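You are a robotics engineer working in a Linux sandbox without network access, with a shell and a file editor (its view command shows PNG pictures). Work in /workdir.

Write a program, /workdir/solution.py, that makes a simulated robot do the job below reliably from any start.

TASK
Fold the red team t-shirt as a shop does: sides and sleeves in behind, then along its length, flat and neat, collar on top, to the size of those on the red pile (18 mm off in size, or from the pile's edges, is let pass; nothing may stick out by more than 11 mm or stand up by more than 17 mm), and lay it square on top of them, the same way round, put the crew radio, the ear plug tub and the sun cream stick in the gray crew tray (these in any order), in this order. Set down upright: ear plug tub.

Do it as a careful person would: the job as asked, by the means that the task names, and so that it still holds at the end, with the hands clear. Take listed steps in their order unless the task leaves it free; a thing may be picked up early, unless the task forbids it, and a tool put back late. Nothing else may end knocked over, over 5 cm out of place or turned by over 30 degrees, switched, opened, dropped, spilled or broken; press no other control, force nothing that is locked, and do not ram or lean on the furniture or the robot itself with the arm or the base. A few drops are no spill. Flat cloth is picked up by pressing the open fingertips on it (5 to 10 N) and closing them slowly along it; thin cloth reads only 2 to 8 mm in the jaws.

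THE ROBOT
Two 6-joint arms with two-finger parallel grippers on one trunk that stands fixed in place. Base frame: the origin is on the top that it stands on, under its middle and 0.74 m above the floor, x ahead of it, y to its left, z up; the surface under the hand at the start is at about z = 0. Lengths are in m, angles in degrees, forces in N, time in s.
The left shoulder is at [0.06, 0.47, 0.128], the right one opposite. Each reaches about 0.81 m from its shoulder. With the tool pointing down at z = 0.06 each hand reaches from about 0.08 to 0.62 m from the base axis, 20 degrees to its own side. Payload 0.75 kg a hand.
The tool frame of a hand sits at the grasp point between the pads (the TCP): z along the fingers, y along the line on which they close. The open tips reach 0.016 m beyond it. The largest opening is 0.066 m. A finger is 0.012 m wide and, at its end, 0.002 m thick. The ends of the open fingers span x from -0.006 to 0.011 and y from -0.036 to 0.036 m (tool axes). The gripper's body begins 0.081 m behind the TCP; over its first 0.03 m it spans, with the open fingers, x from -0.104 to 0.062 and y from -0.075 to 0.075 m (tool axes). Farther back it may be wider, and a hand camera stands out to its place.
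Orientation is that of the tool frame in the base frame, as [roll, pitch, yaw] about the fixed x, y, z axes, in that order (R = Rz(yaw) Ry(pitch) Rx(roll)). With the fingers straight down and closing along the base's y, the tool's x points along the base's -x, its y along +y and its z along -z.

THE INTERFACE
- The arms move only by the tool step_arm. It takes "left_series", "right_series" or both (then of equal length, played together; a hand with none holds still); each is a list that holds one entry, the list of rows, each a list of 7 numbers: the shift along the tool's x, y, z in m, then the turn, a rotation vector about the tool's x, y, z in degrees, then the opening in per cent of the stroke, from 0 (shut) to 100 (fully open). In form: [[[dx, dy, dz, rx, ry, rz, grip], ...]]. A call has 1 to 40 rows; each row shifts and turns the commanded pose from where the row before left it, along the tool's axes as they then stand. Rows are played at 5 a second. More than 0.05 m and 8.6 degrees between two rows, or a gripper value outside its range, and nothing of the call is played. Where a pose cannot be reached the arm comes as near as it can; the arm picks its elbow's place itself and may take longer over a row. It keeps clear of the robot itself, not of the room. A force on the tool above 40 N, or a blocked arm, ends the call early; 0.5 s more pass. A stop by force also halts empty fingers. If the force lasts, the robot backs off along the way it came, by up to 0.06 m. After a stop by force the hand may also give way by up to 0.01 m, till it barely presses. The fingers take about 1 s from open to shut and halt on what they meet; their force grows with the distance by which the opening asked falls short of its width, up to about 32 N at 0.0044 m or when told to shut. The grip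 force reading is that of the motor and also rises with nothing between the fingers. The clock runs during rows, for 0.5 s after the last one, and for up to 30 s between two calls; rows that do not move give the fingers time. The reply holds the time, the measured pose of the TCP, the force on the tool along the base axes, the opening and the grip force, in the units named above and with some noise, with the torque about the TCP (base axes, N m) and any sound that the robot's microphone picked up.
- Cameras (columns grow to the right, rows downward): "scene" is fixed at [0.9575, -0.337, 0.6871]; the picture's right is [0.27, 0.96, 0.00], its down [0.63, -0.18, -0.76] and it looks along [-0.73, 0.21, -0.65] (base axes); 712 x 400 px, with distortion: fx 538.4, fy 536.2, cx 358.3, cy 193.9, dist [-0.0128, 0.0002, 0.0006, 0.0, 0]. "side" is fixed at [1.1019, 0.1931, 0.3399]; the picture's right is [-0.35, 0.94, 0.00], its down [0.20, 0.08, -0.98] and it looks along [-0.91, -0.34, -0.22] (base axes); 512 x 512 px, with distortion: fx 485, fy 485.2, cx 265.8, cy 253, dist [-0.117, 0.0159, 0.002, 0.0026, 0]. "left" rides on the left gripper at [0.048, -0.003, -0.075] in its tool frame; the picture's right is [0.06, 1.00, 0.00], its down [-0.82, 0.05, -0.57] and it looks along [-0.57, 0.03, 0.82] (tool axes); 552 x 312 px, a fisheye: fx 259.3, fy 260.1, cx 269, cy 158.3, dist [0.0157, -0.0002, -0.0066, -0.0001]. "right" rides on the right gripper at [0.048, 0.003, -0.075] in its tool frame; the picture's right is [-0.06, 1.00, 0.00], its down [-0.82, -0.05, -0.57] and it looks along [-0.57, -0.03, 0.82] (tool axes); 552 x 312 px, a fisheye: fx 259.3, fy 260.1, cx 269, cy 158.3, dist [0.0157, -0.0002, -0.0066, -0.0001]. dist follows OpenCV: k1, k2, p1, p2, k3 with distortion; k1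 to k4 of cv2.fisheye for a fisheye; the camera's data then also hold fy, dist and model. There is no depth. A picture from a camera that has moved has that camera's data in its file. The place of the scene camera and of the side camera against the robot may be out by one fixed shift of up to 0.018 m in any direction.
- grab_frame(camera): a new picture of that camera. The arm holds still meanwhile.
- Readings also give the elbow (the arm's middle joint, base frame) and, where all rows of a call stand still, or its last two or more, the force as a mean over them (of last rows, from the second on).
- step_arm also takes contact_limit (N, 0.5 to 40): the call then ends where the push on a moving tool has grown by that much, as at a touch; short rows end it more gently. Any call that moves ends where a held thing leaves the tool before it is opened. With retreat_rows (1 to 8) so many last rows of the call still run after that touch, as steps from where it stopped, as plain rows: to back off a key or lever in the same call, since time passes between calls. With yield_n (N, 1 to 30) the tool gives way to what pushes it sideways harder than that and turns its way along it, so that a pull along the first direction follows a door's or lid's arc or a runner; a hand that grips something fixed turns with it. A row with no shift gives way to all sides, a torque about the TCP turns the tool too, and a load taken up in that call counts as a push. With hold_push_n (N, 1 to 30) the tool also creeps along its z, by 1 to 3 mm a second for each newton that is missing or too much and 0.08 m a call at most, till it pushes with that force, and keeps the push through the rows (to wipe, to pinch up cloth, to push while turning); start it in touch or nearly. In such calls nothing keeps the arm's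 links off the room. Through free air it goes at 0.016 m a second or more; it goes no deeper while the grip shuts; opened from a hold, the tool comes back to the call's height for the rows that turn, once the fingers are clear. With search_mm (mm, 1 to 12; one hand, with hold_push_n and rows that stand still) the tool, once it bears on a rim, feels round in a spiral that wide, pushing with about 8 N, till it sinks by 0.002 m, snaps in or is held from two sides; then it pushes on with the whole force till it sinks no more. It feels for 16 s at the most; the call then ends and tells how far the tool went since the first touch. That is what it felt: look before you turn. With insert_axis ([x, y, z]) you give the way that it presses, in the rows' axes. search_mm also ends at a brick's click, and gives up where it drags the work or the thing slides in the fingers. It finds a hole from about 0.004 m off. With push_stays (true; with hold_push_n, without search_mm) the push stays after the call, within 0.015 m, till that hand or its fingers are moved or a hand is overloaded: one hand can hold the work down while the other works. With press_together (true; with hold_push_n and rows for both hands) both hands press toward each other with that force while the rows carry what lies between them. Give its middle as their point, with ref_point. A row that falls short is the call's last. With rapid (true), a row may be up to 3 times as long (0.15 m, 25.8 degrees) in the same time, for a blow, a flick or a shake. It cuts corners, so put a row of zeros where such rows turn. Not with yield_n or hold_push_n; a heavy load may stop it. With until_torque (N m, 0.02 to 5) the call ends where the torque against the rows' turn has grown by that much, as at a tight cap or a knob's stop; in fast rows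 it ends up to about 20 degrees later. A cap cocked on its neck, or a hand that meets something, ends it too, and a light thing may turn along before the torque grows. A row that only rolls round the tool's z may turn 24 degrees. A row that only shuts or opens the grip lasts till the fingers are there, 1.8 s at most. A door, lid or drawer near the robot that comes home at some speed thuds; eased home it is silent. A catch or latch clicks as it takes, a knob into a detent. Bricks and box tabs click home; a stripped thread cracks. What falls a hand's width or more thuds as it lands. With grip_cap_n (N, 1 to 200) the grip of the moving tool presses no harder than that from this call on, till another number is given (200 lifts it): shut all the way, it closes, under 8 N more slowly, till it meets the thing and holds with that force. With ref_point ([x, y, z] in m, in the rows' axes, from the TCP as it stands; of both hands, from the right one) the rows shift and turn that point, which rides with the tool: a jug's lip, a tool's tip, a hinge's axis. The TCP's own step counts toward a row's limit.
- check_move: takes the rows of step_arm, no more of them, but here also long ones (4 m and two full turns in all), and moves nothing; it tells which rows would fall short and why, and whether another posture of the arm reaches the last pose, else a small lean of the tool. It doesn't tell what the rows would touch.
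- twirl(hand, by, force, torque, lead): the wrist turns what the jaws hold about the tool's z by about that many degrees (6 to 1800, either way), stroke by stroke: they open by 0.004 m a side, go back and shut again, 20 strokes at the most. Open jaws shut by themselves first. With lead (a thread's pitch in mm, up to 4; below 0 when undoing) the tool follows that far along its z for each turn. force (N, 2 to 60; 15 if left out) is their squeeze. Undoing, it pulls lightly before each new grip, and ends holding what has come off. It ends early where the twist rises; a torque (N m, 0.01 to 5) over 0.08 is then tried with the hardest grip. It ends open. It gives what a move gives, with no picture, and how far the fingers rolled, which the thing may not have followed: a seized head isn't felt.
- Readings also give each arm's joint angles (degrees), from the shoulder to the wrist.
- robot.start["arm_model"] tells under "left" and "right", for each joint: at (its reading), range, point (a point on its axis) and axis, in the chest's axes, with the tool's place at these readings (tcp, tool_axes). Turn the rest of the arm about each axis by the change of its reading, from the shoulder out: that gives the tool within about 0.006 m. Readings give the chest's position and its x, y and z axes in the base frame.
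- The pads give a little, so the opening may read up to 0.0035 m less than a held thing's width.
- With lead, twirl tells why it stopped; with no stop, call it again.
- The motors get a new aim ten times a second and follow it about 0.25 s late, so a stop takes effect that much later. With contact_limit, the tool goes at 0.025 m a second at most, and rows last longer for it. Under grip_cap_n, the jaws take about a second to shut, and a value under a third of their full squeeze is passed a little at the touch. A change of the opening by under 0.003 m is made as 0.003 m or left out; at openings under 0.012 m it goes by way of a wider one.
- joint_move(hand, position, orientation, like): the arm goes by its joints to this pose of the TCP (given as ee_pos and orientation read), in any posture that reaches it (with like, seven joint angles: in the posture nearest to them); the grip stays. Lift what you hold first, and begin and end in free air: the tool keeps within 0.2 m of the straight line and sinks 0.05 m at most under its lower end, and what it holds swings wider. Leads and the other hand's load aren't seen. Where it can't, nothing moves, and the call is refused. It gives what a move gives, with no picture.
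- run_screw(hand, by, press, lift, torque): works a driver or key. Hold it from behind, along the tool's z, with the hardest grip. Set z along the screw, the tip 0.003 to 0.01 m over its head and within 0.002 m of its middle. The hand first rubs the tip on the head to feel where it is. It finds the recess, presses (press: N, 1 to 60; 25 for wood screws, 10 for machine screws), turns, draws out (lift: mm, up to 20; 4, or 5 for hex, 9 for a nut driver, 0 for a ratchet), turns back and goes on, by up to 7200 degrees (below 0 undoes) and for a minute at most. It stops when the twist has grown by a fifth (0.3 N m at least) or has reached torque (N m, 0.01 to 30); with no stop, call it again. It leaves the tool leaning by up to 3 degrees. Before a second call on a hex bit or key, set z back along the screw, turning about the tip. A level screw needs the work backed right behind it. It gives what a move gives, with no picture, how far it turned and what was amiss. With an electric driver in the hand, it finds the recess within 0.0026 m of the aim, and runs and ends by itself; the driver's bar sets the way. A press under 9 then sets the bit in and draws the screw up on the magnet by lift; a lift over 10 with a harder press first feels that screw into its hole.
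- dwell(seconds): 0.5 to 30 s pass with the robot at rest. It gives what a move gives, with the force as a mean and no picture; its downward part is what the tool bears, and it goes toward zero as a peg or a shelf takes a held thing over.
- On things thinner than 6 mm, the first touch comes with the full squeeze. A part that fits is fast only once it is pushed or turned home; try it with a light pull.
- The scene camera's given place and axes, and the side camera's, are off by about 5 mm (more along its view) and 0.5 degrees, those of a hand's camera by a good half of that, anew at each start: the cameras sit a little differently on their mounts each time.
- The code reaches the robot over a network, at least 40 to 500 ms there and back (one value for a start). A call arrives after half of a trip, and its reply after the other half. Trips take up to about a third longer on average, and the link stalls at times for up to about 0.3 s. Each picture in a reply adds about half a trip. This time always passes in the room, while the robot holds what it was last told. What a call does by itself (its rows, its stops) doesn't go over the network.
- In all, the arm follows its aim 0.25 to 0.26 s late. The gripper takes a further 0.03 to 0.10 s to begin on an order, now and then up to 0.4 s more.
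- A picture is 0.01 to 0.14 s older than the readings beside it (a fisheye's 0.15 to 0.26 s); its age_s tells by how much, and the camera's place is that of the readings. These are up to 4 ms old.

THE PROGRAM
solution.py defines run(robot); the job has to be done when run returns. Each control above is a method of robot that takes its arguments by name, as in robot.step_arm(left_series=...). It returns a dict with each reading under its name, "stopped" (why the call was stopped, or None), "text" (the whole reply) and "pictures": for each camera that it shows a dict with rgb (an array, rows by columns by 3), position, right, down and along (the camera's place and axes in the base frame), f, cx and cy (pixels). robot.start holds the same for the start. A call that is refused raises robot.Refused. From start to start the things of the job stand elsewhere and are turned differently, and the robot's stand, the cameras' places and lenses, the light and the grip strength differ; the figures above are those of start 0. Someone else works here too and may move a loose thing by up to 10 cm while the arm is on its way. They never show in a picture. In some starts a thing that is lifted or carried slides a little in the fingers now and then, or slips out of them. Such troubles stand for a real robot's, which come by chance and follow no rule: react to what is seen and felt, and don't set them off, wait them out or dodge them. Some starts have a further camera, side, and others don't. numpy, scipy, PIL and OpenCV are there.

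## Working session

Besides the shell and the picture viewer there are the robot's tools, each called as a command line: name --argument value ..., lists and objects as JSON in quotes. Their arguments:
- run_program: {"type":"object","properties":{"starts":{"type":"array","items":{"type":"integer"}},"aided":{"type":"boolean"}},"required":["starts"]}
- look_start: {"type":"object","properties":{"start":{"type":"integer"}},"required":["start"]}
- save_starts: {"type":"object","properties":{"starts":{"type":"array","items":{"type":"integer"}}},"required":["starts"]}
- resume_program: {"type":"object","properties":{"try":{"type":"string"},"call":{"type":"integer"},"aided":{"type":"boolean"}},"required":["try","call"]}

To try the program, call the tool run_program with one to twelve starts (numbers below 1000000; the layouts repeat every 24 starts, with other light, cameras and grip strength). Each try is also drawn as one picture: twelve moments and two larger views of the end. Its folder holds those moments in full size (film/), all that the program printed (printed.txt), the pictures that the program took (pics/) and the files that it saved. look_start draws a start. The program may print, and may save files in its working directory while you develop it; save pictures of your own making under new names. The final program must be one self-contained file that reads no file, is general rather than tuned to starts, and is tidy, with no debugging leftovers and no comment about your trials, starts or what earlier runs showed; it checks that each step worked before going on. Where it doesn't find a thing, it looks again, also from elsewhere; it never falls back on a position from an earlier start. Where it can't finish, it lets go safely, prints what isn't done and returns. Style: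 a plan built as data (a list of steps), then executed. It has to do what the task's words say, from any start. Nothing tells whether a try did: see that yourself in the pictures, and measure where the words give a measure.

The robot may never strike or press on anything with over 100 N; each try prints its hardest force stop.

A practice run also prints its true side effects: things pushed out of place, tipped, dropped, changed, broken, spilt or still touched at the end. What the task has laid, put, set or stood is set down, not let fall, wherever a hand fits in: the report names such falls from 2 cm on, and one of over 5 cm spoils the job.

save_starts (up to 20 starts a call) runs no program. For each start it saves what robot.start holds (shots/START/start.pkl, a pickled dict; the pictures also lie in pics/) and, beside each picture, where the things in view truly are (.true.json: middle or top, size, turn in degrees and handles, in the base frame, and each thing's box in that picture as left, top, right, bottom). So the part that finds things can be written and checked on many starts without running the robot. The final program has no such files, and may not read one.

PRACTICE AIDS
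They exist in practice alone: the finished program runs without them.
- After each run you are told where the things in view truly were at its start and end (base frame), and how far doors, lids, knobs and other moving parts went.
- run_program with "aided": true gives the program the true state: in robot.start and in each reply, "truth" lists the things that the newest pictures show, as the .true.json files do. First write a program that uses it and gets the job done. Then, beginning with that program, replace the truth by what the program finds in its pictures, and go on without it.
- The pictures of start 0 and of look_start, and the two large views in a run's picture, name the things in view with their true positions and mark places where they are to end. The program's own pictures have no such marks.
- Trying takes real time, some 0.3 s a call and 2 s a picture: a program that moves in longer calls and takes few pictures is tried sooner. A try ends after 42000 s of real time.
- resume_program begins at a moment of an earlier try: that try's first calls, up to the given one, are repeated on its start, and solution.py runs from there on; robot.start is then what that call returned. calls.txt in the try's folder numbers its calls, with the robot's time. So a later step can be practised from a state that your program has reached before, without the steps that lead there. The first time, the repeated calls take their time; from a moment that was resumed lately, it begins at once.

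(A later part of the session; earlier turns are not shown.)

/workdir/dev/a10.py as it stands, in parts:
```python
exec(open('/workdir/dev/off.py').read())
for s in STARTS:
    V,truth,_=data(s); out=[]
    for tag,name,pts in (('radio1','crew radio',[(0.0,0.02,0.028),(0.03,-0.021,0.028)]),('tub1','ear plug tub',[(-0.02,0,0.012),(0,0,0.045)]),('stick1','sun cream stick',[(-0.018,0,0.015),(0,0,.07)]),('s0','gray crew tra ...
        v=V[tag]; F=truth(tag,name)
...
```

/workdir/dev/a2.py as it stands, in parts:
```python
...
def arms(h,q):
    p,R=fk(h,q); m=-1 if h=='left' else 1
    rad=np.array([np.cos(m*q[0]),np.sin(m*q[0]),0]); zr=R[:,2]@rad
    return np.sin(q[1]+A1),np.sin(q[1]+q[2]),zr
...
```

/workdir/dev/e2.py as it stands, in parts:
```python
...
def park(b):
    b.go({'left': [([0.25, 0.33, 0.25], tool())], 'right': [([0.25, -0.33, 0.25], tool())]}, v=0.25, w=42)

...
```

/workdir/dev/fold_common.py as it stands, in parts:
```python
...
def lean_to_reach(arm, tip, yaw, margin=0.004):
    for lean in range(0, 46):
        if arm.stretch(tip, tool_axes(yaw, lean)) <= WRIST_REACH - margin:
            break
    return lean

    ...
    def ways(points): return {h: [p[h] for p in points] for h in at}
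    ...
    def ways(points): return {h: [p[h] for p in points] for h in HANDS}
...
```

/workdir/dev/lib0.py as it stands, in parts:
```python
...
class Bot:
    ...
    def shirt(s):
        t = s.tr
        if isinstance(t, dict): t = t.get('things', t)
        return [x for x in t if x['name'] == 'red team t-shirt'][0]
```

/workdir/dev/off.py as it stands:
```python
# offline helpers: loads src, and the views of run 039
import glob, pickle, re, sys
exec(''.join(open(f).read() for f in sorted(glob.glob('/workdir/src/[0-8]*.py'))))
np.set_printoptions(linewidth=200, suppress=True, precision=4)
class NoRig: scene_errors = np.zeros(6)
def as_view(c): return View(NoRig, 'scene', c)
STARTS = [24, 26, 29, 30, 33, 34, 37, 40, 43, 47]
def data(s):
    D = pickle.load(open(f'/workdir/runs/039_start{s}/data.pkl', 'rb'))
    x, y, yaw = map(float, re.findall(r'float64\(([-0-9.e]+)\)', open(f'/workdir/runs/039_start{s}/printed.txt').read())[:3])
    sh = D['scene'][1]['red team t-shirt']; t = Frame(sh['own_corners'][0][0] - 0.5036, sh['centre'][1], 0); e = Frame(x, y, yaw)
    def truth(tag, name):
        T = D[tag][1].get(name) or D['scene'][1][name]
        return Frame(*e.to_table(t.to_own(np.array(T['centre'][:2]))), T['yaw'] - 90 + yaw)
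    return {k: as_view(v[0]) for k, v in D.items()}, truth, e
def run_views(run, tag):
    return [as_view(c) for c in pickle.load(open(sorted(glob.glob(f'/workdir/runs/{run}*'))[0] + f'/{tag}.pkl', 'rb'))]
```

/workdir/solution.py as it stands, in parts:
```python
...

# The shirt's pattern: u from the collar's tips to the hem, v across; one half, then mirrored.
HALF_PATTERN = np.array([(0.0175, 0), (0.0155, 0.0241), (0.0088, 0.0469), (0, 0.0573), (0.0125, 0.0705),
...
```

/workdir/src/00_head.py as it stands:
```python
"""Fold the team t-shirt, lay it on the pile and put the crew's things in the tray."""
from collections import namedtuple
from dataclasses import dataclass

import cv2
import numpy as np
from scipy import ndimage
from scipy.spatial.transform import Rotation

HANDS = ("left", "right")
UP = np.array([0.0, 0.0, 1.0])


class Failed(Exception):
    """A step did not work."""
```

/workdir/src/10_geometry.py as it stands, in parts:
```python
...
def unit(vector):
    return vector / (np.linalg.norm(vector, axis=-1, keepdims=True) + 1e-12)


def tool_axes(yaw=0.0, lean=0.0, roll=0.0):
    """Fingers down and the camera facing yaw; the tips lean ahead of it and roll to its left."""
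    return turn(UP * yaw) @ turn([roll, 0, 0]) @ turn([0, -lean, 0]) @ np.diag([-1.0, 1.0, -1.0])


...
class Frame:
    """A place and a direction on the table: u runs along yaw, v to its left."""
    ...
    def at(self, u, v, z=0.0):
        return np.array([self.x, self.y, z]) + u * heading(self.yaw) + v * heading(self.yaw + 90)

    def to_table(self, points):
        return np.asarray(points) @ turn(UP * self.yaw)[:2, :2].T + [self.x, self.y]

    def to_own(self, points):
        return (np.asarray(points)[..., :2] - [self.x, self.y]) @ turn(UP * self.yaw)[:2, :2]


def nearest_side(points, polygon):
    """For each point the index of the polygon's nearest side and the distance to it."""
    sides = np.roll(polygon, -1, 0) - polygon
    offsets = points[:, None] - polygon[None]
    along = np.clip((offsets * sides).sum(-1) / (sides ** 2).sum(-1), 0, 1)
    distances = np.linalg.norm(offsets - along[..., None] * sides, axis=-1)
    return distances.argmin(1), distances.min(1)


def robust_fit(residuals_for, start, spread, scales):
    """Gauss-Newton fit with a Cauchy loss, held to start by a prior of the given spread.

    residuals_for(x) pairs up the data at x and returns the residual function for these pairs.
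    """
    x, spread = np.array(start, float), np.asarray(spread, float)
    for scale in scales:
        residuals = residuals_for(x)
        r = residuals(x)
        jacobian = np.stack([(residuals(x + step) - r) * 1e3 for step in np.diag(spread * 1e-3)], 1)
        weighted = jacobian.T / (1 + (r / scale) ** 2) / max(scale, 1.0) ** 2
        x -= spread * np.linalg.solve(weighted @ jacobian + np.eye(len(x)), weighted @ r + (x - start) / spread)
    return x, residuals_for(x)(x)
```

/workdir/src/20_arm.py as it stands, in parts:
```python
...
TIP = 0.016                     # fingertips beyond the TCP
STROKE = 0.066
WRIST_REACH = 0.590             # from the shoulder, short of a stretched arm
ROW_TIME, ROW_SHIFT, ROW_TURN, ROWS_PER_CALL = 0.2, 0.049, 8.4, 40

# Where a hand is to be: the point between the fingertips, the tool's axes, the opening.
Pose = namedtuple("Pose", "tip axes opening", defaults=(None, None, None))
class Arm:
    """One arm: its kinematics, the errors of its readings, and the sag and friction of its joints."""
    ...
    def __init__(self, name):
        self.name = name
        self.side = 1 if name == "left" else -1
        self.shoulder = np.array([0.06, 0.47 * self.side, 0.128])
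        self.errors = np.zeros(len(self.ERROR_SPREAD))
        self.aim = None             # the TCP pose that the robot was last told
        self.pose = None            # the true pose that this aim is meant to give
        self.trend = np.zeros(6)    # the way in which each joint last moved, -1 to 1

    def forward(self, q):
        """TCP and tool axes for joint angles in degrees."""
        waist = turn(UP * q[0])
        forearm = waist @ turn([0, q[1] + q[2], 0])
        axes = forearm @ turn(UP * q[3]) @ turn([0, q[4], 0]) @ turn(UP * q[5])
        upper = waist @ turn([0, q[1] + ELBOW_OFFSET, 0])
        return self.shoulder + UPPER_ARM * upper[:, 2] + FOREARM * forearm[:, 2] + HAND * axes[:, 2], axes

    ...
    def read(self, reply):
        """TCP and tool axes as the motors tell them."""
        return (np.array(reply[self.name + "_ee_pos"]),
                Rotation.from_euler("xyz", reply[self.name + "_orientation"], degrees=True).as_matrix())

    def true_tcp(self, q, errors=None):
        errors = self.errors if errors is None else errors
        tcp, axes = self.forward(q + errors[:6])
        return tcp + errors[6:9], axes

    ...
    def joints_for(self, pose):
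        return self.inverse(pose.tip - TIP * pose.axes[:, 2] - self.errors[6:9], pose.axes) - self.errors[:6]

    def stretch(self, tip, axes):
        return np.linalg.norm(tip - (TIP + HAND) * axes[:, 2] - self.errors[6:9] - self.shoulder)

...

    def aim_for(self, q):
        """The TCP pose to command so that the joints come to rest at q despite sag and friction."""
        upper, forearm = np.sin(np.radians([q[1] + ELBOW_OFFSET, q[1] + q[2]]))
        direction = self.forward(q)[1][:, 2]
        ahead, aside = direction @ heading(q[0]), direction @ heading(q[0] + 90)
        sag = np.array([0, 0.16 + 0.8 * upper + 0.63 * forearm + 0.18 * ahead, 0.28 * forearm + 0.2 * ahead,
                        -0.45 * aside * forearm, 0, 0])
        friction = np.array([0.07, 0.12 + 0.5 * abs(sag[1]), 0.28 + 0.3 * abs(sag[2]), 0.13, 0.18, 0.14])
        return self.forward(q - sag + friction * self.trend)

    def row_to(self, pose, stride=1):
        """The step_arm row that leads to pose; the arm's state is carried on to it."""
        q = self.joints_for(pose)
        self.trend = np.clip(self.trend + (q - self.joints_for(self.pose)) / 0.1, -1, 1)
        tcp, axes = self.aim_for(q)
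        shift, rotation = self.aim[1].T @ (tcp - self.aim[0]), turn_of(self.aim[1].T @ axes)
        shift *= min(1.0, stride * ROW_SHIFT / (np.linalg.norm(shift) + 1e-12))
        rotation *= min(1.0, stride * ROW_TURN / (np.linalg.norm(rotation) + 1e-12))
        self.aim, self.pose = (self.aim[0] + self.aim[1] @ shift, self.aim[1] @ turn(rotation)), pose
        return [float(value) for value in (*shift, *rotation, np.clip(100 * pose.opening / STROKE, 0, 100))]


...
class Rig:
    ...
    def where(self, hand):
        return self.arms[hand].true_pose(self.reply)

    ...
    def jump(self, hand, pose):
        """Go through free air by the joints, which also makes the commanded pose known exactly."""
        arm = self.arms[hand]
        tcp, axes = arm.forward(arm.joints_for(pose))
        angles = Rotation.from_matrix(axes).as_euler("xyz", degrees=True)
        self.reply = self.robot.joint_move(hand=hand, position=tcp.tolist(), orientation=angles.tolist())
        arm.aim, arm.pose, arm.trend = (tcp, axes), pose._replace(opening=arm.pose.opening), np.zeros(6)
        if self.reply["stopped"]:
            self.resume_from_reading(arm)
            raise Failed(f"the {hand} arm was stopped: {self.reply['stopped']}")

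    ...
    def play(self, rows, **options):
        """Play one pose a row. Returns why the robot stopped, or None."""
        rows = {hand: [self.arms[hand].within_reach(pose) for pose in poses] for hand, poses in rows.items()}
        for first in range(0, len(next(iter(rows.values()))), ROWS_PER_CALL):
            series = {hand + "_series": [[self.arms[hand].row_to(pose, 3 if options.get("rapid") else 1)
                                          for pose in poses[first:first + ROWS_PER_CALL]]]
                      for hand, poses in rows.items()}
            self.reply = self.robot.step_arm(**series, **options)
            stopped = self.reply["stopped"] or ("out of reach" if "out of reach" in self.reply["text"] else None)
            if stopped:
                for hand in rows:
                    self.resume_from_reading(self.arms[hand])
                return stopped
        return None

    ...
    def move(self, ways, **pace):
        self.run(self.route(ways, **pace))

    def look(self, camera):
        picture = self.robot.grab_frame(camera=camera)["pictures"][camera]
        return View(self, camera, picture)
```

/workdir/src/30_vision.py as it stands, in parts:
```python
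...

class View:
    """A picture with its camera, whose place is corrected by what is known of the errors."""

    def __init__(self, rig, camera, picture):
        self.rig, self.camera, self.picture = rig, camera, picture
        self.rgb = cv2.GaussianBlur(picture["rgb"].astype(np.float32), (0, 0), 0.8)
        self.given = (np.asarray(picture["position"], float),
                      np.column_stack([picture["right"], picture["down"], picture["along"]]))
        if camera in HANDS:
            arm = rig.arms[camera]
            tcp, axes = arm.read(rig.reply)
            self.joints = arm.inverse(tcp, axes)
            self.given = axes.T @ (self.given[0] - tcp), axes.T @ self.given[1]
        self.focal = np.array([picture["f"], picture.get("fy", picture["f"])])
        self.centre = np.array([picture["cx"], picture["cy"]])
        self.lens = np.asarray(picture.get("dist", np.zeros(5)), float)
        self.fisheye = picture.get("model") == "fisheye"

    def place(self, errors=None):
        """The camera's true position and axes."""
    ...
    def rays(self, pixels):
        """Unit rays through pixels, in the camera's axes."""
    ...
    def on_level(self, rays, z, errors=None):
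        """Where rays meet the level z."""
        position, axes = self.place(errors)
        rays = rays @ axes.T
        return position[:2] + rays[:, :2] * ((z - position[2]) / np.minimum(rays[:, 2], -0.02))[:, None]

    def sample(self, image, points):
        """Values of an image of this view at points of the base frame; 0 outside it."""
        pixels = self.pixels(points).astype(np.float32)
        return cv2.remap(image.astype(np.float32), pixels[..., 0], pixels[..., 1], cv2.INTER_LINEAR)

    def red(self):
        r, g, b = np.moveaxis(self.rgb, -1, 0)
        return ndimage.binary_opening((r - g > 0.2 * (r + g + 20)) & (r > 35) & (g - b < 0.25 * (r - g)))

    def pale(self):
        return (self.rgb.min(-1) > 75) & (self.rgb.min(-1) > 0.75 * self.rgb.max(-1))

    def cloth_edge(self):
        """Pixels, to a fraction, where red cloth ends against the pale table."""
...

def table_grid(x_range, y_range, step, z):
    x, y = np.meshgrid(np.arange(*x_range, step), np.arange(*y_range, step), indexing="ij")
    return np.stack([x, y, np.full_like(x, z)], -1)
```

View /workdir/view/a.png

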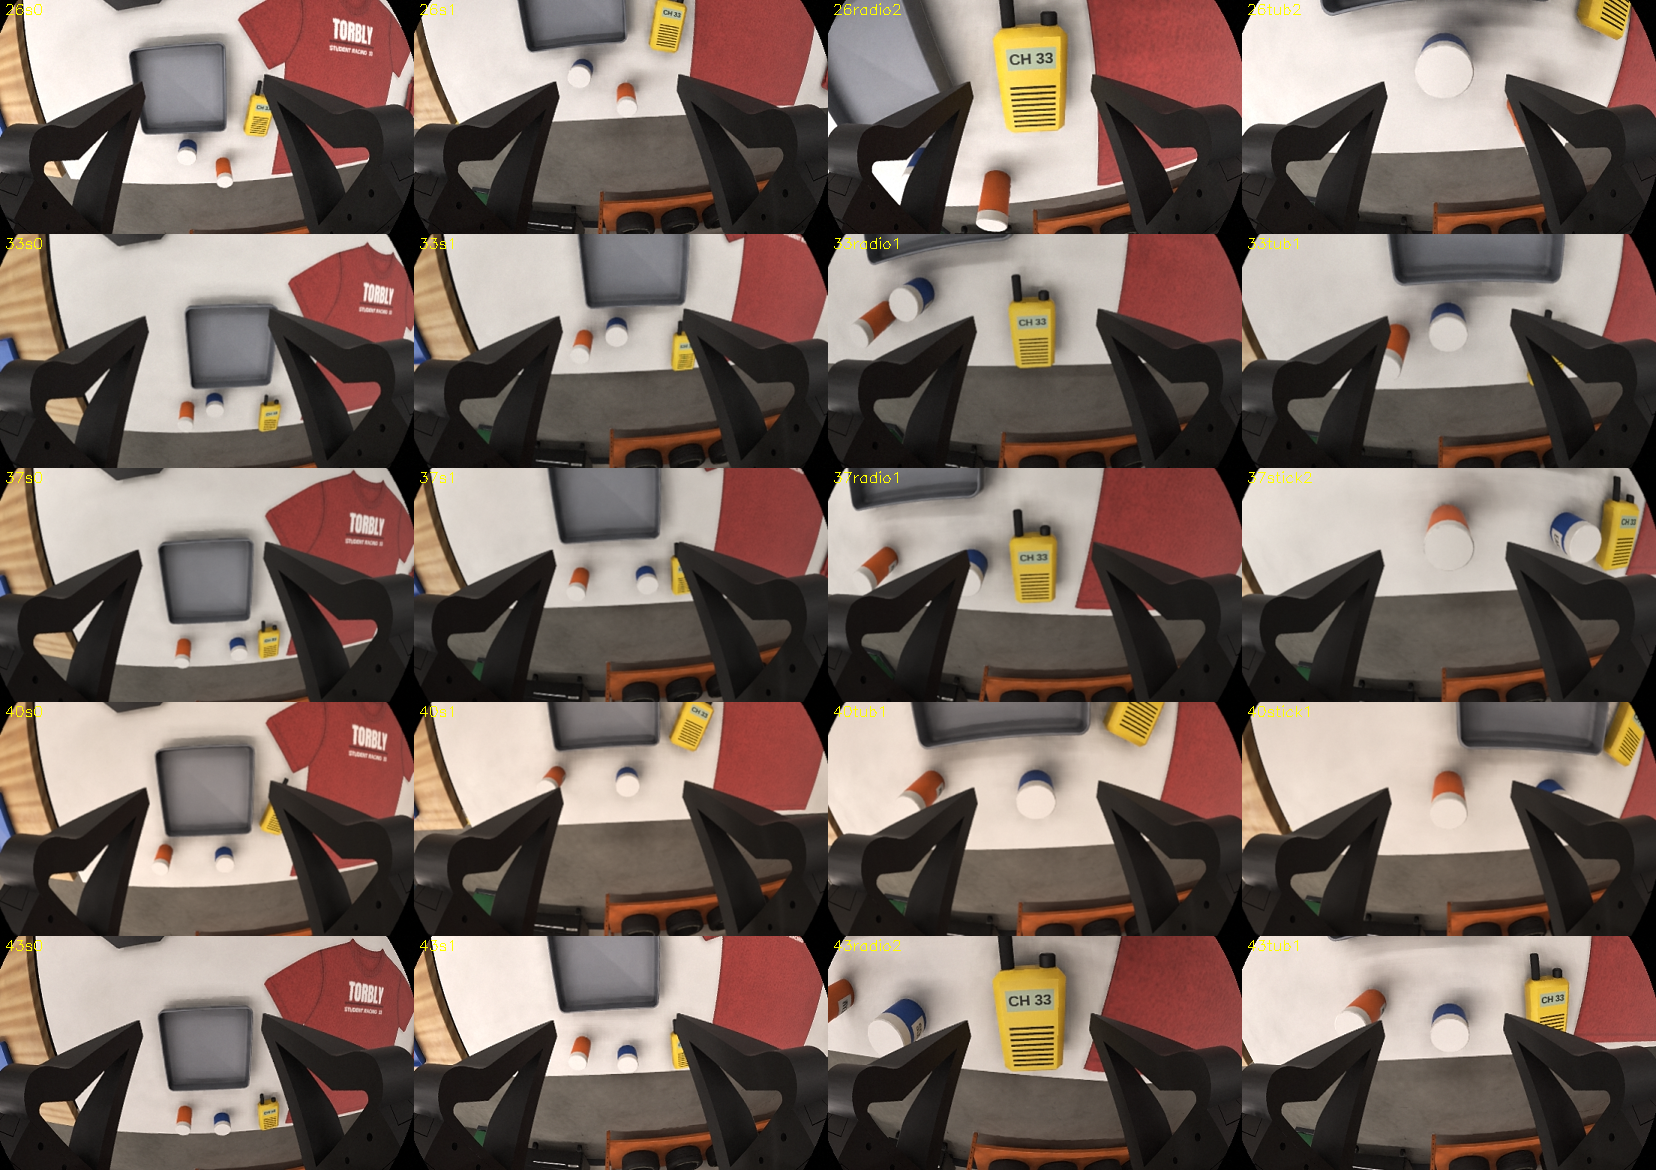

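```bash
cd /workdir; python3 - <<'E'
s=open('src/30_vision.py').read()
a=s.index('    def red(self):'); b=s.index('def table_grid')
new='''    def mask(self, colour):
        """Where the picture has this colour, with what the colour encloses."""
        hue, saturation, value = np.moveaxis(self.hsv, -1, 0)
        inside = np.abs((hue - colour.hue + 180) % 360 - 180) < colour.hue_spread
        for level, (low, high) in ((saturation, colour.saturation), (value, colour.value)):
            inside &= (low <= level) & (level <= high)
        return ndimage.binary_fill_holes(ndimage.binary_opening(inside))

    def edge(self, colour):
        """Pixels, to a fraction, where a colour ends against something paler, and their outward ways."""
        mask = self.mask(colour)
        contours = cv2.findContours(mask.astype(np.uint8), cv2.RETR_EXTERNAL, cv2.CHAIN_APPROX_NONE)[0]
        pixels = np.vstack([np.zeros((0, 2), int)] + [c[:, 0] for c in contours if len(c) > 30])
        slope = np.gradient(cv2.GaussianBlur(mask.astype(np.float32), (0, 0), 2.0))
        outward = -unit(np.stack(slope[::-1], -1)[pixels[:, 1], pixels[:, 0]])
        steps = np.arange(-5, 6.01, 0.25)
        across = pixels[:, None] + steps[:, None] * outward[:, None]
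        light = ndimage.map_coordinates(self.rgb[..., colour.dark_channel], [across[..., 1], across[..., 0]], order=1)
        inside, outside = light[:, :8], light[:, -10:]
        clear = ((outside.mean(1) > np.maximum(0.33, colour.contrast * inside.mean(1))) & (inside.min(1) > 0)
                 & (outside.min(1) > 0.8 * outside.mean(1)))
        rise = np.gradient(light, axis=1)
        rise = np.maximum(rise - 0.5 * rise.max(1, keepdims=True), 0)
        return (pixels + outward * ((rise * steps).sum(1) / (rise.sum(1) + 1e-9))[:, None])[clear], outward[clear]


'''
s=s[:a]+new+s[b:]
s=s.replace('''        self.rgb = cv2.GaussianBlur(picture["rgb"].astype(np.float32), (0, 0), 0.8)
''','''        rgb = cv2.GaussianBlur(picture["rgb"].astype(np.float32), (0, 0), 0.8)
        self.rgb = rgb / np.median(rgb[rgb.min(-1) >= np.percentile(rgb.min(-1), 85)], 0)   # the table is white
        self.hsv = cv2.cvtColor(self.rgb, cv2.COLOR_RGB2HSV)
''')
s=s.replace('''class View:''','''Colour = namedtuple("Colour", "hue hue_spread saturation value dark_channel contrast")
RED = Colour(-3, 13, (0.36, 1), (0.15, 2), 1, 1.7)
ORANGE = Colour(18, 7, (0.5, 1), (0.25, 2), 2, 1.7)
YELLOW = Colour(49, 10, (0.45, 1), (0.3, 2), 2, 1.3)
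BLUE = Colour(225, 25, (0.33, 1), (0.16, 2), 0, 1.7)
GRAY = Colour(222, 45, (0.04, 0.25), (0.22, 0.8), 1, 1.15)


class View:''',1)
s=s.replace('''    def mask(self, colour):''','''    def pale(self):
        return (self.hsv[..., 1] < 0.2) & (self.hsv[..., 2] > 0.45)

    def mask(self, colour):''')
s=s.replace("self.rig, self.camera, self.picture = rig, camera, picture","self.rig, self.camera, self.picture = rig, camera, picture")
open('src/30_vision.py','w').write(s)
E
cat > dev/a11.py <<'E'
exec(open('/workdir/dev/off.py').read())
def sheet(r):
    im=np.full((500,500,3),255,np.uint8)
    for g in np.arange(-.14,.141,.01):
        k=int(250+g/r); c=(200,200,200) if round(g*100)%5 else (120,120,120)
        if 0<=k<500: im[k,:]=c; im[:,k]=c
    return im
ims=[]
for name,tags,col,z,r in (('crew radio',('radio1','radio2'),YELLOW,0.024,.00025),('crew radio',('radio1','radio2'),YELLOW,0.003,.00025),('ear plug tub',('tub1','tub2','s0'),BLUE,0.0,.0002),('ear plug tub',('tub1','tub2','s0'),BLUE,0.032,.0002),('sun cream stick',('stick1','stick2','s0'),ORANGE,0.0,.0002),('gray crew tray',('s0','s2','s1'),GRAY,0.03,.00045)):
    im=sheet(r)
    for s in STARTS:
        V,truth,_=data(s)
        for tag,c in zip(tags,((0,0,255),(255,0,0),(0,160,0))):
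            F=truth(tag,name); v=V[tag]
            if col in (BLUE,ORANGE): F.yaw=0
            P=F.to_own(v.on_level(v.rays(v.edge(col)[0]),z))
            for u,w in P[(np.abs(P)<.145).all(1)]: cv2.circle(im,(int(250+w/r),int(250+u/r)),1,c,-1)
    ims.append(im)
cv2.imwrite('/workdir/view/a.png',np.vstack([np.hstack(ims[:3]),np.hstack(ims[3:])]))
E
python3 dev/a11.py
```

```text
(no output)
```

View /workdir/view/a.png

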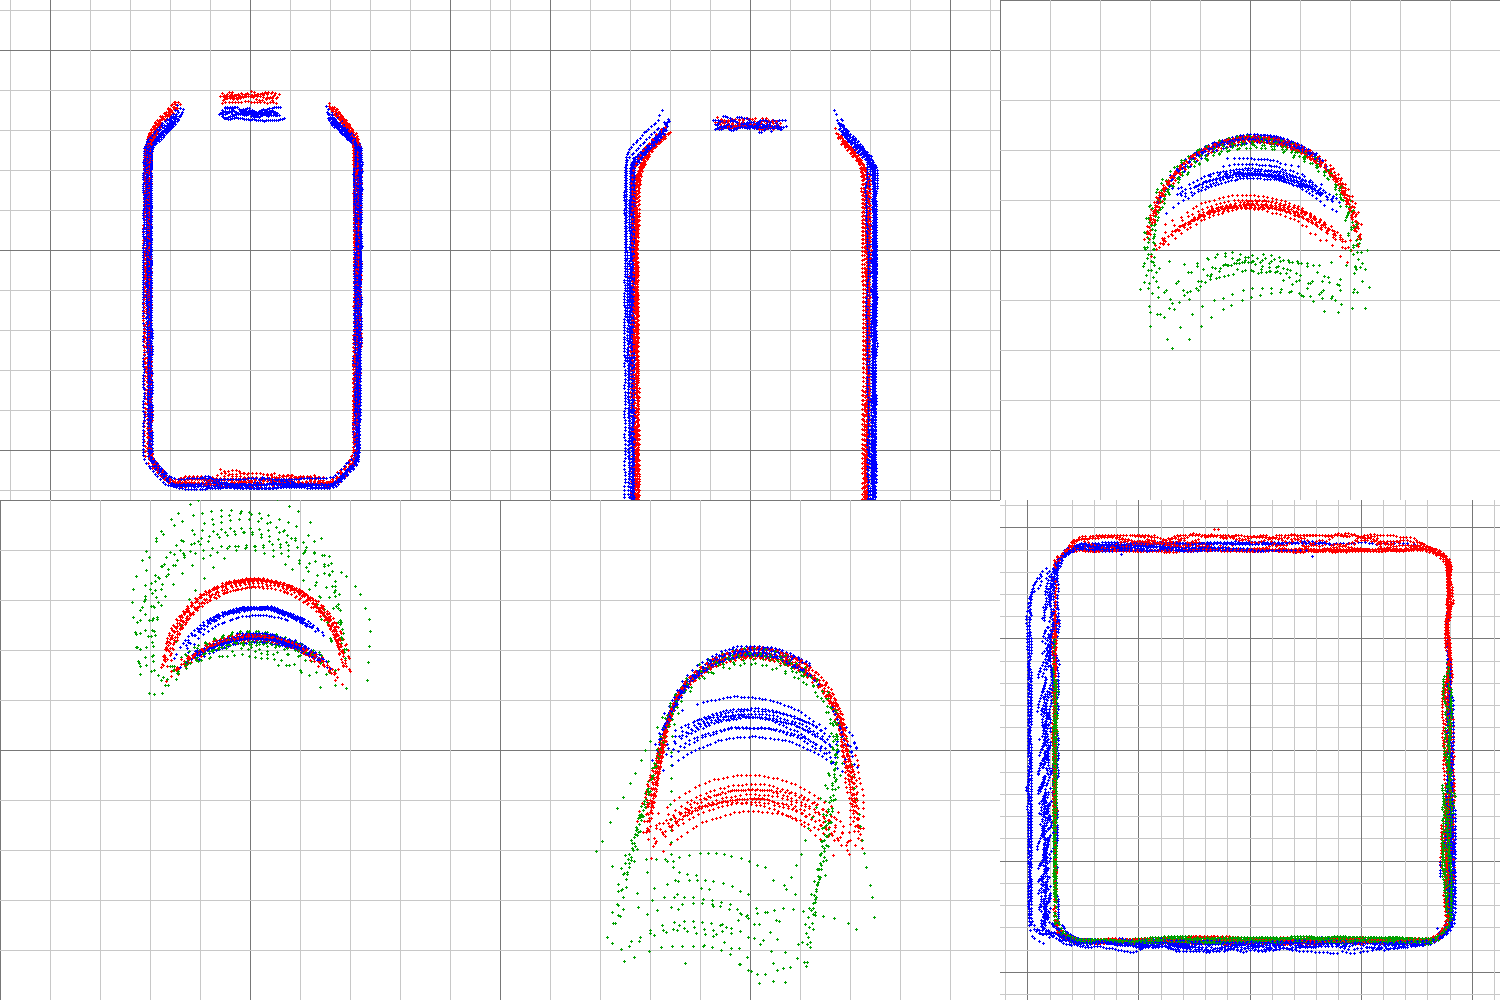

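```bash
cd /workdir; cp -r src src_old1; python3 - <<'E'
s=open('src/30_vision.py').read()
a=s.index('def table_grid')
s=s[:a]+'''def look_from(rig, poses):
    """Bring the hands to these poses and take a picture with each."""
    rig.move({hand: [pose] for hand, pose in poses.items()}, speed=TRAVEL, rest=2)
    return [rig.look(hand) for hand in poses]


# ---------------------------------------------------------------- outlines
# An outline has one row for each corner, clockwise as seen from above:
# its place, and the lowest and highest level at which the thing is that wide.

Fit = namedtuple("Fit", "values misfit seen")


def prism(corners, low, high):
    return np.c_[corners, np.broadcast_to([low, high], (len(corners), 2))]


def placed(outline, frame):
    return np.c_[frame.to_table(outline[:, :2]), outline[:, 2:]]


def match_outline(views, colour, outline, yaws, taken=()):
    """The rough place of a large thing and how well it matches there, 1 at best.

    It is not sought inside the outlines that other things have taken.
    """
    step, corner, half = 0.005, np.array([-0.5, -1.2]), 110
    x, y = np.meshgrid(corner[0] + step * np.arange(360), corner[1] + step * np.arange(480), indexing="ij")
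    grid = np.stack([x, y, np.full_like(x, outline[:, 3].mean())], -1)
    evidence = np.clip(sum(view.sample(np.where(view.mask(colour), 1, -1 * view.pale()), grid) for view in views), -1, 1)

    def filled(image, cells, value):
        return cv2.fillPoly(image, [np.round(cells[:, ::-1]).astype(np.int32)], value)

    for other in taken:
        filled(evidence, (other[:, :2] - corner) / step, -1)
    matches = []
    for yaw in yaws:
        inside = filled(np.zeros((2 * half, 2 * half), np.float32), placed(outline, Frame(0, 0, yaw))[:, :2] / step + half, 1)
        template = 2 * inside - cv2.dilate(inside, np.ones((9, 9), np.uint8))
        scores = cv2.matchTemplate(evidence, template, cv2.TM_CCORR) / np.abs(template).sum()
        cell = np.array(np.unravel_index(scores.argmax(), scores.shape))
        matches.append((Frame(*(corner + step * (cell + half)), yaw), scores.max()))
    return max(matches, key=lambda match: match[1])


def fit_outline(views, colour, outline_for, start, spread, near_side_only=False):
    """Fit the values of outline_for to where the colour ends in the views.

    Also gives the median misfit in mm and the share of the outline that is seen where it should be.
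    """
    level, edges = outline_for(start)[:, 2:].mean(), []
    for view in views:
        pixels, outward = view.edge(colour)
        rays, (position, axes) = view.rays(pixels), view.place()
        points = view.on_level(rays, level)
        outward = unit(view.on_level(view.rays(pixels + outward), level) - points)
        keep = rays @ axes[2] < -0.5
        if near_side_only:
            keep &= (outward * unit(points - position[:2])).sum(1) < 0.4
        edges.append((view, rays[keep], points[keep], outward[keep]))

    def normals(outline):
        return unit(np.roll(outline, -1, 0) - outline)[:, 1::-1] * [-1, 1]

    def pairs_at(values):
        outline = outline_for(values)
        levels = np.minimum(outline, np.roll(outline, -1, 0))[:, 2:]
        sides, crossings = [], []
        for view, rays, points, outward in edges:
            distances = side_distances(points, outline[:, :2]) + (outward @ normals(outline[:, :2]).T < 0.7)
            keep, side = distances.min(1) < 0.035, distances.argmin(1)
            sides.append(side[keep])
            crossings.append(np.stack([view.on_level(rays[keep], z) for z in levels[side[keep]].T], 1))
        return np.concatenate(sides), np.concatenate(crossings)

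    def residuals_for(values):
        side, crossings = pairs_at(values)

        def residuals(values):
            corners = outline_for(values)[:, :2]
            return 1000 * ((crossings - corners[side, None]) * normals(corners)[side, None]).sum(-1).min(1)
        return residuals

    values, misfit = robust_fit(residuals_for, start, spread, [20, 20, 14, 10, 7, 5, 4, 3, 2, 2, 1.5, 1.5])
    close = pairs_at(values)[1][np.abs(misfit) < 4].reshape(-1, 2)
    if len(close) < 20:
        return Fit(values, np.inf, 0.0)
    gaps = np.linalg.norm(points_along(outline_for(values)[:, :2])[:, None] - close, axis=-1).min(1)
    return Fit(values, np.median(np.abs(misfit)), np.mean(gaps < 0.006))


def fit_place(views, colour, outline, guess, **options):
    """Fit a rigid outline. The fit's values are its frame."""
    fit = fit_outline(views, colour, lambda values: placed(outline, Frame(*values)), astuple(guess), [0.03, 0.03, 20], **options)
    return fit._replace(values=Frame(*fit.values))


'''
open('src/30_vision.py','w').write(s)

s=open('src/10_geometry.py').read()
a=s.index('def nearest_side'); b=s.index('def robust_fit')
s=s[:a]+'''def side_distances(points, polygon):
    """The distance from each point to each side of a polygon."""
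    sides = np.roll(polygon, -1, 0) - polygon
    offsets = points[:, None] - polygon[None]
    along = np.clip((offsets * sides).sum(-1) / ((sides ** 2).sum(-1) + 1e-12), 0, 1)
    return np.linalg.norm(offsets - along[..., None] * sides, axis=-1)


def points_along(polygon, count=100):
    """Evenly spaced points round a polygon."""
    closed = np.vstack([polygon, polygon[:1]])
    way = np.r_[0, np.cumsum(np.linalg.norm(np.diff(closed, axis=0), axis=1))]
    return np.stack([np.interp(np.arange(count) * way[-1] / count, way, column) for column in closed.T], 1)


'''+s[b:]
s=s.replace('''        return np.asarray(points) @ turn''','''        return np.asarray(points) @ turn''')
s=s.replace("start = np.array(start, float)","start = np.array(start, float)")
open('src/10_geometry.py','w').write(s)

s=open('src/00_head.py').read()
s=s.replace("from dataclasses import dataclass","from dataclasses import astuple, dataclass, field, replace")
open('src/00_head.py','w').write(s)

s=open('src/20_arm.py').read()
s=s.replace('''ROW_TIME, ROW_SHIFT, ROW_TURN, ROWS_PER_CALL = 0.2, 0.049, 8.4, 40
''','''ROW_TIME, ROW_SHIFT, ROW_TURN, ROWS_PER_CALL = 0.2, 0.049, 8.4, 40
TRAVEL = 0.22                   # speed through free air
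''')
s=s.replace('''        tcp, axes = arm.forward(arm.joints_for(pose))
        angles = Rotation.from_matrix(axes).as_euler("xyz", degrees=True)
        self.reply = self.robot.joint_move(hand=hand, position=tcp.tolist(), orientation=angles.tolist())
''','''        joints = arm.joints_for(pose)
        tcp, axes = arm.forward(joints)
        angles = Rotation.from_matrix(axes).as_euler("xyz", degrees=True)
        try:
            self.reply = self.robot.joint_move(hand=hand, position=tcp.tolist(), orientation=angles.tolist(),
                                               like=np.insert(joints, 2, 0).tolist())
        except self.robot.Refused:
            return self.move({hand: [pose._replace(opening=None)]}, speed=TRAVEL)
''')
s=s.replace('''    def row_to(self, pose, stride=1):''','''    def row_to(self, pose):''').replace("stride * ROW_SHIFT","ROW_SHIFT").replace("stride * ROW_TURN","ROW_TURN")
s=s.replace('''[[self.arms[hand].row_to(pose, 3 if options.get("rapid") else 1)
                                          for pose in poses[first:first + ROWS_PER_CALL]]]''','''[[self.arms[hand].row_to(pose) for pose in poses[first:first + ROWS_PER_CALL]]]''')
s=s.replace('''    def aim_for(self, q):''','''    def lean_to_reach(self, tip, yaw):
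        """The least lean with which the fingertips get to tip."""
        return next((lean for lean in range(45) if self.stretch(tip, tool_axes(yaw, lean)) < WRIST_REACH - 0.004), 45)

    def aim_for(self, q):''')
s=s.replace('''    def look(self, camera):''','''    def park(self, hands=HANDS):
        self.move({hand: [self.arms[hand].rest_pose] for hand in hands}, speed=TRAVEL)

    def look(self, camera):''')
s=s.replace('''        self.errors = np.zeros(len(self.ERROR_SPREAD))
''','''        self.rest_pose = Pose(np.array([0.24, 0.36 * self.side, 0.24]), tool_axes(), STROKE)
        self.errors = np.zeros(len(self.ERROR_SPREAD))
''')
open('src/20_arm.py','w').write(s)
E
cat > src/40_calibrate.py <<'E'
# ---------------------------------------------------------------- the shirt as it lies

# One half of the shirt's pattern: u from the collar's tips to the hem, v across.
HALF_PATTERN = np.array([(0.0175, 0), (0.0155, 0.0241), (0.0088, 0.0469), (0, 0.0573), (0.0125, 0.0705),
                         (0.0503, 0.1688), (0.1198, 0.2854), (0.2239, 0.2199), (0.2067, 0.182), (0.5036, 0.182)])
SHIRT_LENGTH, BODY_HALF_WIDTH = HALF_PATTERN[-1]
SLEEVE_HALF_WIDTH = HALF_PATTERN[:, 1].max()
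SHOULDER_U = 0.025
CLOTH_Z = 0.003
FOLD_HEIGHT = 0.016


@dataclass
class Shirt:
    """The shirt on a level, with its frame between the collar's tips.

    edges holds for each side that is folded in (1 left, -1 right) how far its fold lies
    from the frame's axis at the shoulder, half way down and at the far end.
    """
    frame: Frame
    length: float = SHIRT_LENGTH
    edges: dict = field(default_factory=dict)
    skew: float = 0.0
    level: float = 0.0

    def stations(self):
        return np.linspace(SHOULDER_U, self.length, 3)

    def edge(self, side, u):
        return np.interp(u, self.stations(), self.edges[side])

    def own_outline(self):
        doubled = self.length < 0.75 * SHIRT_LENGTH
        halves = []
        for side in (1, -1):
            half = prism(HALF_PATTERN, CLOTH_Z, CLOTH_Z)
            if side in self.edges:
                top = FOLD_HEIGHT * (2 if doubled else 1) - 0.006
                half = np.vstack([half[:5], prism(np.c_[self.stations(), self.edges[side]], 0.006, top)])
            half[-1, 0] = self.length + side * self.skew
            halves.append(half * [1, side, 1, 1] + [0, 0, self.level, self.level])
        return np.vstack([halves[0], halves[1][:0:-1]])

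    def outline(self):
        return placed(self.own_outline(), self.frame)

    def values(self):
        return np.concatenate([astuple(self.frame), [self.length, self.skew], *self.edges.values()])

    def with_values(self, values):
        return replace(self, frame=Frame(*values[:3]), length=values[3], skew=values[4],
                       edges=dict(zip(self.edges, values[5:].reshape(-1, 3))))

    def centred(self):
        """The same shirt with its axis midway between two side folds."""
        if len(self.edges) < 2:
            return self
        line = np.polyfit(self.stations(), (self.edges[1] - self.edges[-1]) / 2, 1)
        frame = Frame(*self.frame.at(0, line[1])[:2], self.frame.yaw + np.degrees(line[0]))
        edges = {side: edge - side * np.polyval(line, self.stations()) for side, edge in self.edges.items()}
        return replace(self, frame=frame, edges=edges, skew=self.skew + line[0] * self.edges[1][-1])


def fit_shirt(views, guess):
    """Fit the place and the folds of a shirt. The fit's values are that shirt."""
    spread = [0.02, 0.02, 4, 0.02, 0.004] + [0.008] * 3 * len(guess.edges)
    fit = fit_outline(views, RED, lambda values: guess.with_values(values).outline(), guess.values(), spread)
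    return fit._replace(values=guess.with_values(fit.values).centred())


def find_shirt(job, expected):
    """Look at the shirt from both sides, and from elsewhere if need be, and note how it lies."""
    rig, views = job.rig, []
    for shift, height, yaw in ((0, 0.22, 90), (-0.08, 0.26, 50), (0.06, 0.18, 100)):
        poses = {}
        for hand, arm in rig.arms.items():
            v = 0.06 + (expected.edges[arm.side][1] if arm.side in expected.edges else BODY_HALF_WIDTH)
            poses[hand] = Pose(expected.frame.at(expected.length / 2 + shift, arm.side * v, height),
                               tool_axes(expected.frame.yaw - arm.side * yaw, 8), STROKE)
        views += look_from(rig, poses)
        fit = fit_shirt(views, expected)
        if fit.seen < 0.6:
            yaws = expected.frame.yaw + np.arange(-20, 21, 4)
            frame, _ = match_outline(views, RED, expected.own_outline(), yaws, [placed(PILE_OUTLINE, job.pile)])
            fit = fit_shirt(views, replace(expected, frame=frame))
        if fit.seen >= 0.6:
            job.shirt = fit.values
            return job.shirt
    raise Failed("the shirt does not have the outline that it should have")


# ---------------------------------------------------------------- calibration on the open shirt

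# Looks for the left hand, mirrored for the right: u, v, height, yaw, lean, roll.
SEARCH_LOOKS = [(0.20, 0.18, 0.24, -20, -10, 0), (0.34, 0.24, 0.26, -60, -5, 0), (0.20, 0.36, 0.28, 0, -10, 0)]
CALIBRATION_LOOKS = [(0.10, 0.14, 0.22, 0, -15, 0), (0.16, 0.20, 0.13, 35, 0, 0), (0.05, 0.06, 0.08, 0, 0, 0),
                     (0.16, 0.16, 0.12, -40, 0, 22), (0.26, 0.20, 0.17, -85, 0, 0), (0.36, 0.22, 0.10, -110, 10, 0),
                     (0.38, 0.16, 0.09, -20, 15, -20), (0.30, 0.14, 0.18, 10, 5, 0)]


def look_with_each_hand(rig, frame, looks):
    views = []
    for hand, arm in rig.arms.items():
        for u, v, z, yaw, lean, roll in looks:
            axes = tool_axes(frame.yaw + yaw * arm.side, lean, roll * arm.side)
            views += look_from(rig, {hand: Pose(frame.at(u, v * arm.side, z), axes, STROKE)})
        rig.park([hand])
    return views


def calibrate(rig, views, rough):
    """Fit the open shirt's frame and the errors of both arms and the scene camera to the shirt's outline."""
    count, pattern = len(Arm.ERROR_SPREAD), Shirt(rough).own_outline()[:, :2]
    share = {"left": slice(3, 3 + count), "right": slice(3 + count, 3 + 2 * count), "scene": slice(3 + 2 * count, None)}
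    edges = [(view, view.rays(view.edge(RED)[0][::4])) for view in views]

    def residuals_for(x):
        pairs = []
        for view, rays in edges:
            errors = x[share[view.camera]]
            distances = side_distances(Frame(*x[:3]).to_own(view.on_level(rays, CLOTH_Z, errors)), pattern)
            keep = (distances.min(1) < 0.04) & (rays @ view.place(errors)[1][2] < -0.35)
            pairs.append((view, rays[keep], distances.argmin(1)[keep]))

        def residuals(x):
            corners = np.c_[Frame(*x[:3]).to_table(pattern), np.full(len(pattern), CLOTH_Z)]
            out = []
            for view, rays, side in pairs:
                position, axes = view.place(x[share[view.camera]])
                planes = unit(np.cross(corners - position, np.roll(corners, -1, 0) - position)) @ axes
                out.append((rays * planes[side]).sum(1) * view.focal[0])
            return np.concatenate(out)
        return residuals

    spread = np.r_[0.05, 0.05, 5, Arm.ERROR_SPREAD, Arm.ERROR_SPREAD, [0.012] * 3, [0.5] * 3]
    start = np.r_[astuple(rough), np.zeros(len(spread) - 3)]
    x, misfit = robust_fit(residuals_for, start, spread, [16, 16, 12, 8, 8, 6, 4, 4, 3, 2, 2, 1.5, 1, 1, 0.7, 0.7, 0.7])
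    if len(misfit) < 400 or np.median(np.abs(misfit)) > 0.5:
        return None
    rig.scene_errors = x[share["scene"]]
    for arm in rig.arms.values():
        joints = arm.joints_for(arm.pose)
        arm.errors = x[share[arm.name]]
        tcp, axes = arm.true_tcp(joints)
        arm.pose = Pose(tcp + TIP * axes[:, 2], axes, arm.pose.opening)
    return Frame(*x[:3])


def find_open_shirt(job):
    rig, base = job.rig, Frame(0, 0, 0)
    for hand, arm in rig.arms.items():
        rig.jump(hand, arm.rest_pose)
    for look in SEARCH_LOOKS:
        views = [rig.look("scene")] + look_with_each_hand(rig, base, [look])
        rough, score = match_outline(views, RED, Shirt(base).own_outline(), range(-30, 31, 3))
        frame = score > 0.5 and calibrate(rig, views + look_with_each_hand(rig, rough, CALIBRATION_LOOKS), rough)
        if frame:
            job.shirt = Shirt(frame)
            return
    raise Failed("no open shirt is to be seen")


E
cat > dev/a12.py <<'E'
exec(open('/workdir/dev/off.py').read())
import time
PILE_OUTLINE = prism([(-0.111,0.094),(-0.088,0.104),(0.02,0.104),(0.110,0.093),(0.116,0.02),(0.106,-0.096),(-0.04,-0.105),(-0.090,-0.104),(-0.100,-0.089),(-0.119,-0.089)],0.008,0.031)
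def err(F,T): return np.round(np.r_[1e3*T.to_own(F.at(0,0)),F.yaw-T.yaw],1)
for s in STARTS:
    V,truth,e=data(s); t=time.time()
    R,score=match_outline([V['pile0']],RED,PILE_OUTLINE,range(-45,46,5),[Shirt(e).outline()]); T=truth('pile1','upper'); t1=time.time()
    f0=fit_place([V['pile0']],RED,PILE_OUTLINE,R); f1=fit_place([V['pile1']],RED,PILE_OUTLINE,f0.values); f2=fit_place([V['pile1'],V['pile3']],RED,PILE_OUTLINE,f0.values)
    print(s,'rough',err(R,T),round(score,2),*[f'| {err(f.values,T)} {f.misfit:.1f} {f.seen:.2f}' for f in (f0,f1,f2)],round(t1-t,2),round(time.time()-t1,2))
E
python3 dev/a12.py
```

```text
24 rough [-0.3 -0.4 -2.8] 0.67 | [-0.4  1.1 -0.2] 0.9 0.84 | [-0.8  0.8  0. ] 0.6 0.93 | [-0.7  0.6 -0.2] 0.6 1.00 0.09 0.09
26 rough [-0.8 -4.3  1.1] 0.86 | [ 1.  -1.4 -0.3] 0.8 0.87 | [-0.9 -0.7  0. ] 0.9 1.00 | [-0.6 -1.4 -0.1] 1.0 1.00 0.08 0.09
29 rough [-1.1  3.9  1.1] 0.9 | [ 0.2  0.9 -0. ] 0.9 0.94 | [-0.5  1.   0.2] 0.6 0.97 | [-0.5  0.4 -0. ] 0.8 1.00 0.08 0.09
30 rough [-0.1 -1.9 -1.9] 0.89 | [-0.9  1.9  0.3] 0.7 0.89 | [-0.3  2.   0.3] 0.7 1.00 | [-0.2  1.1  0.1] 0.9 1.00 0.08 0.09
33 rough [ 1.5 -1.7  2.3] 0.7 | [-1.1 -3.8 -0.2] 1.0 0.77 | [-0.7 -0.8  0.4] 0.8 1.00 | [-0.3 -1.2  0.2] 0.9 1.00 0.08 0.09
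34 rough [-1.6 -1.9 -2.7] 0.93 | [ 0.6  0.4 -0.6] 0.7 1.00 | [-1.3  0.4 -0.5] 0.8 0.94 | [-1.1 -0.3 -0.8] 0.8 1.00 0.07 0.09
37 rough [-4.2 -2.7 -2.1] 0.89 | [ 0.8 -0.5 -1.3] 1.1 0.85 | [-1.7 -0.8 -0.4] 0.7 0.93 | [-1.4 -1.1 -0.6] 0.7 1.00 0.08 0.09
40 rough [-3.2  0.7 -2.9] 0.88 | [-0.3 -2.6 -0.4] 1.0 0.90 | [-0.3 -1.7 -0.5] 0.6 1.00 | [ 0.3 -2.5 -0.7] 0.9 0.99 0.08 0.09
43 rough [-2.3  0.9  3. ] 0.9 | [-0.   1.  -0.5] 0.9 0.92 | [-1.4  1.1 -0.4] 0.6 0.99 | [-1.   0.7 -0.5] 0.8 1.00 0.08 0.09
47 rough [-3.  -1.7  0.1] 0.86 | [ 2.8 -0.  -0.9] 1.0 0.81 | [ 0.4  0.3 -0.2] 0.8 1.00 | [ 0.6 -0.4 -0.4] 0.9 1.00 0.09 0.1
```

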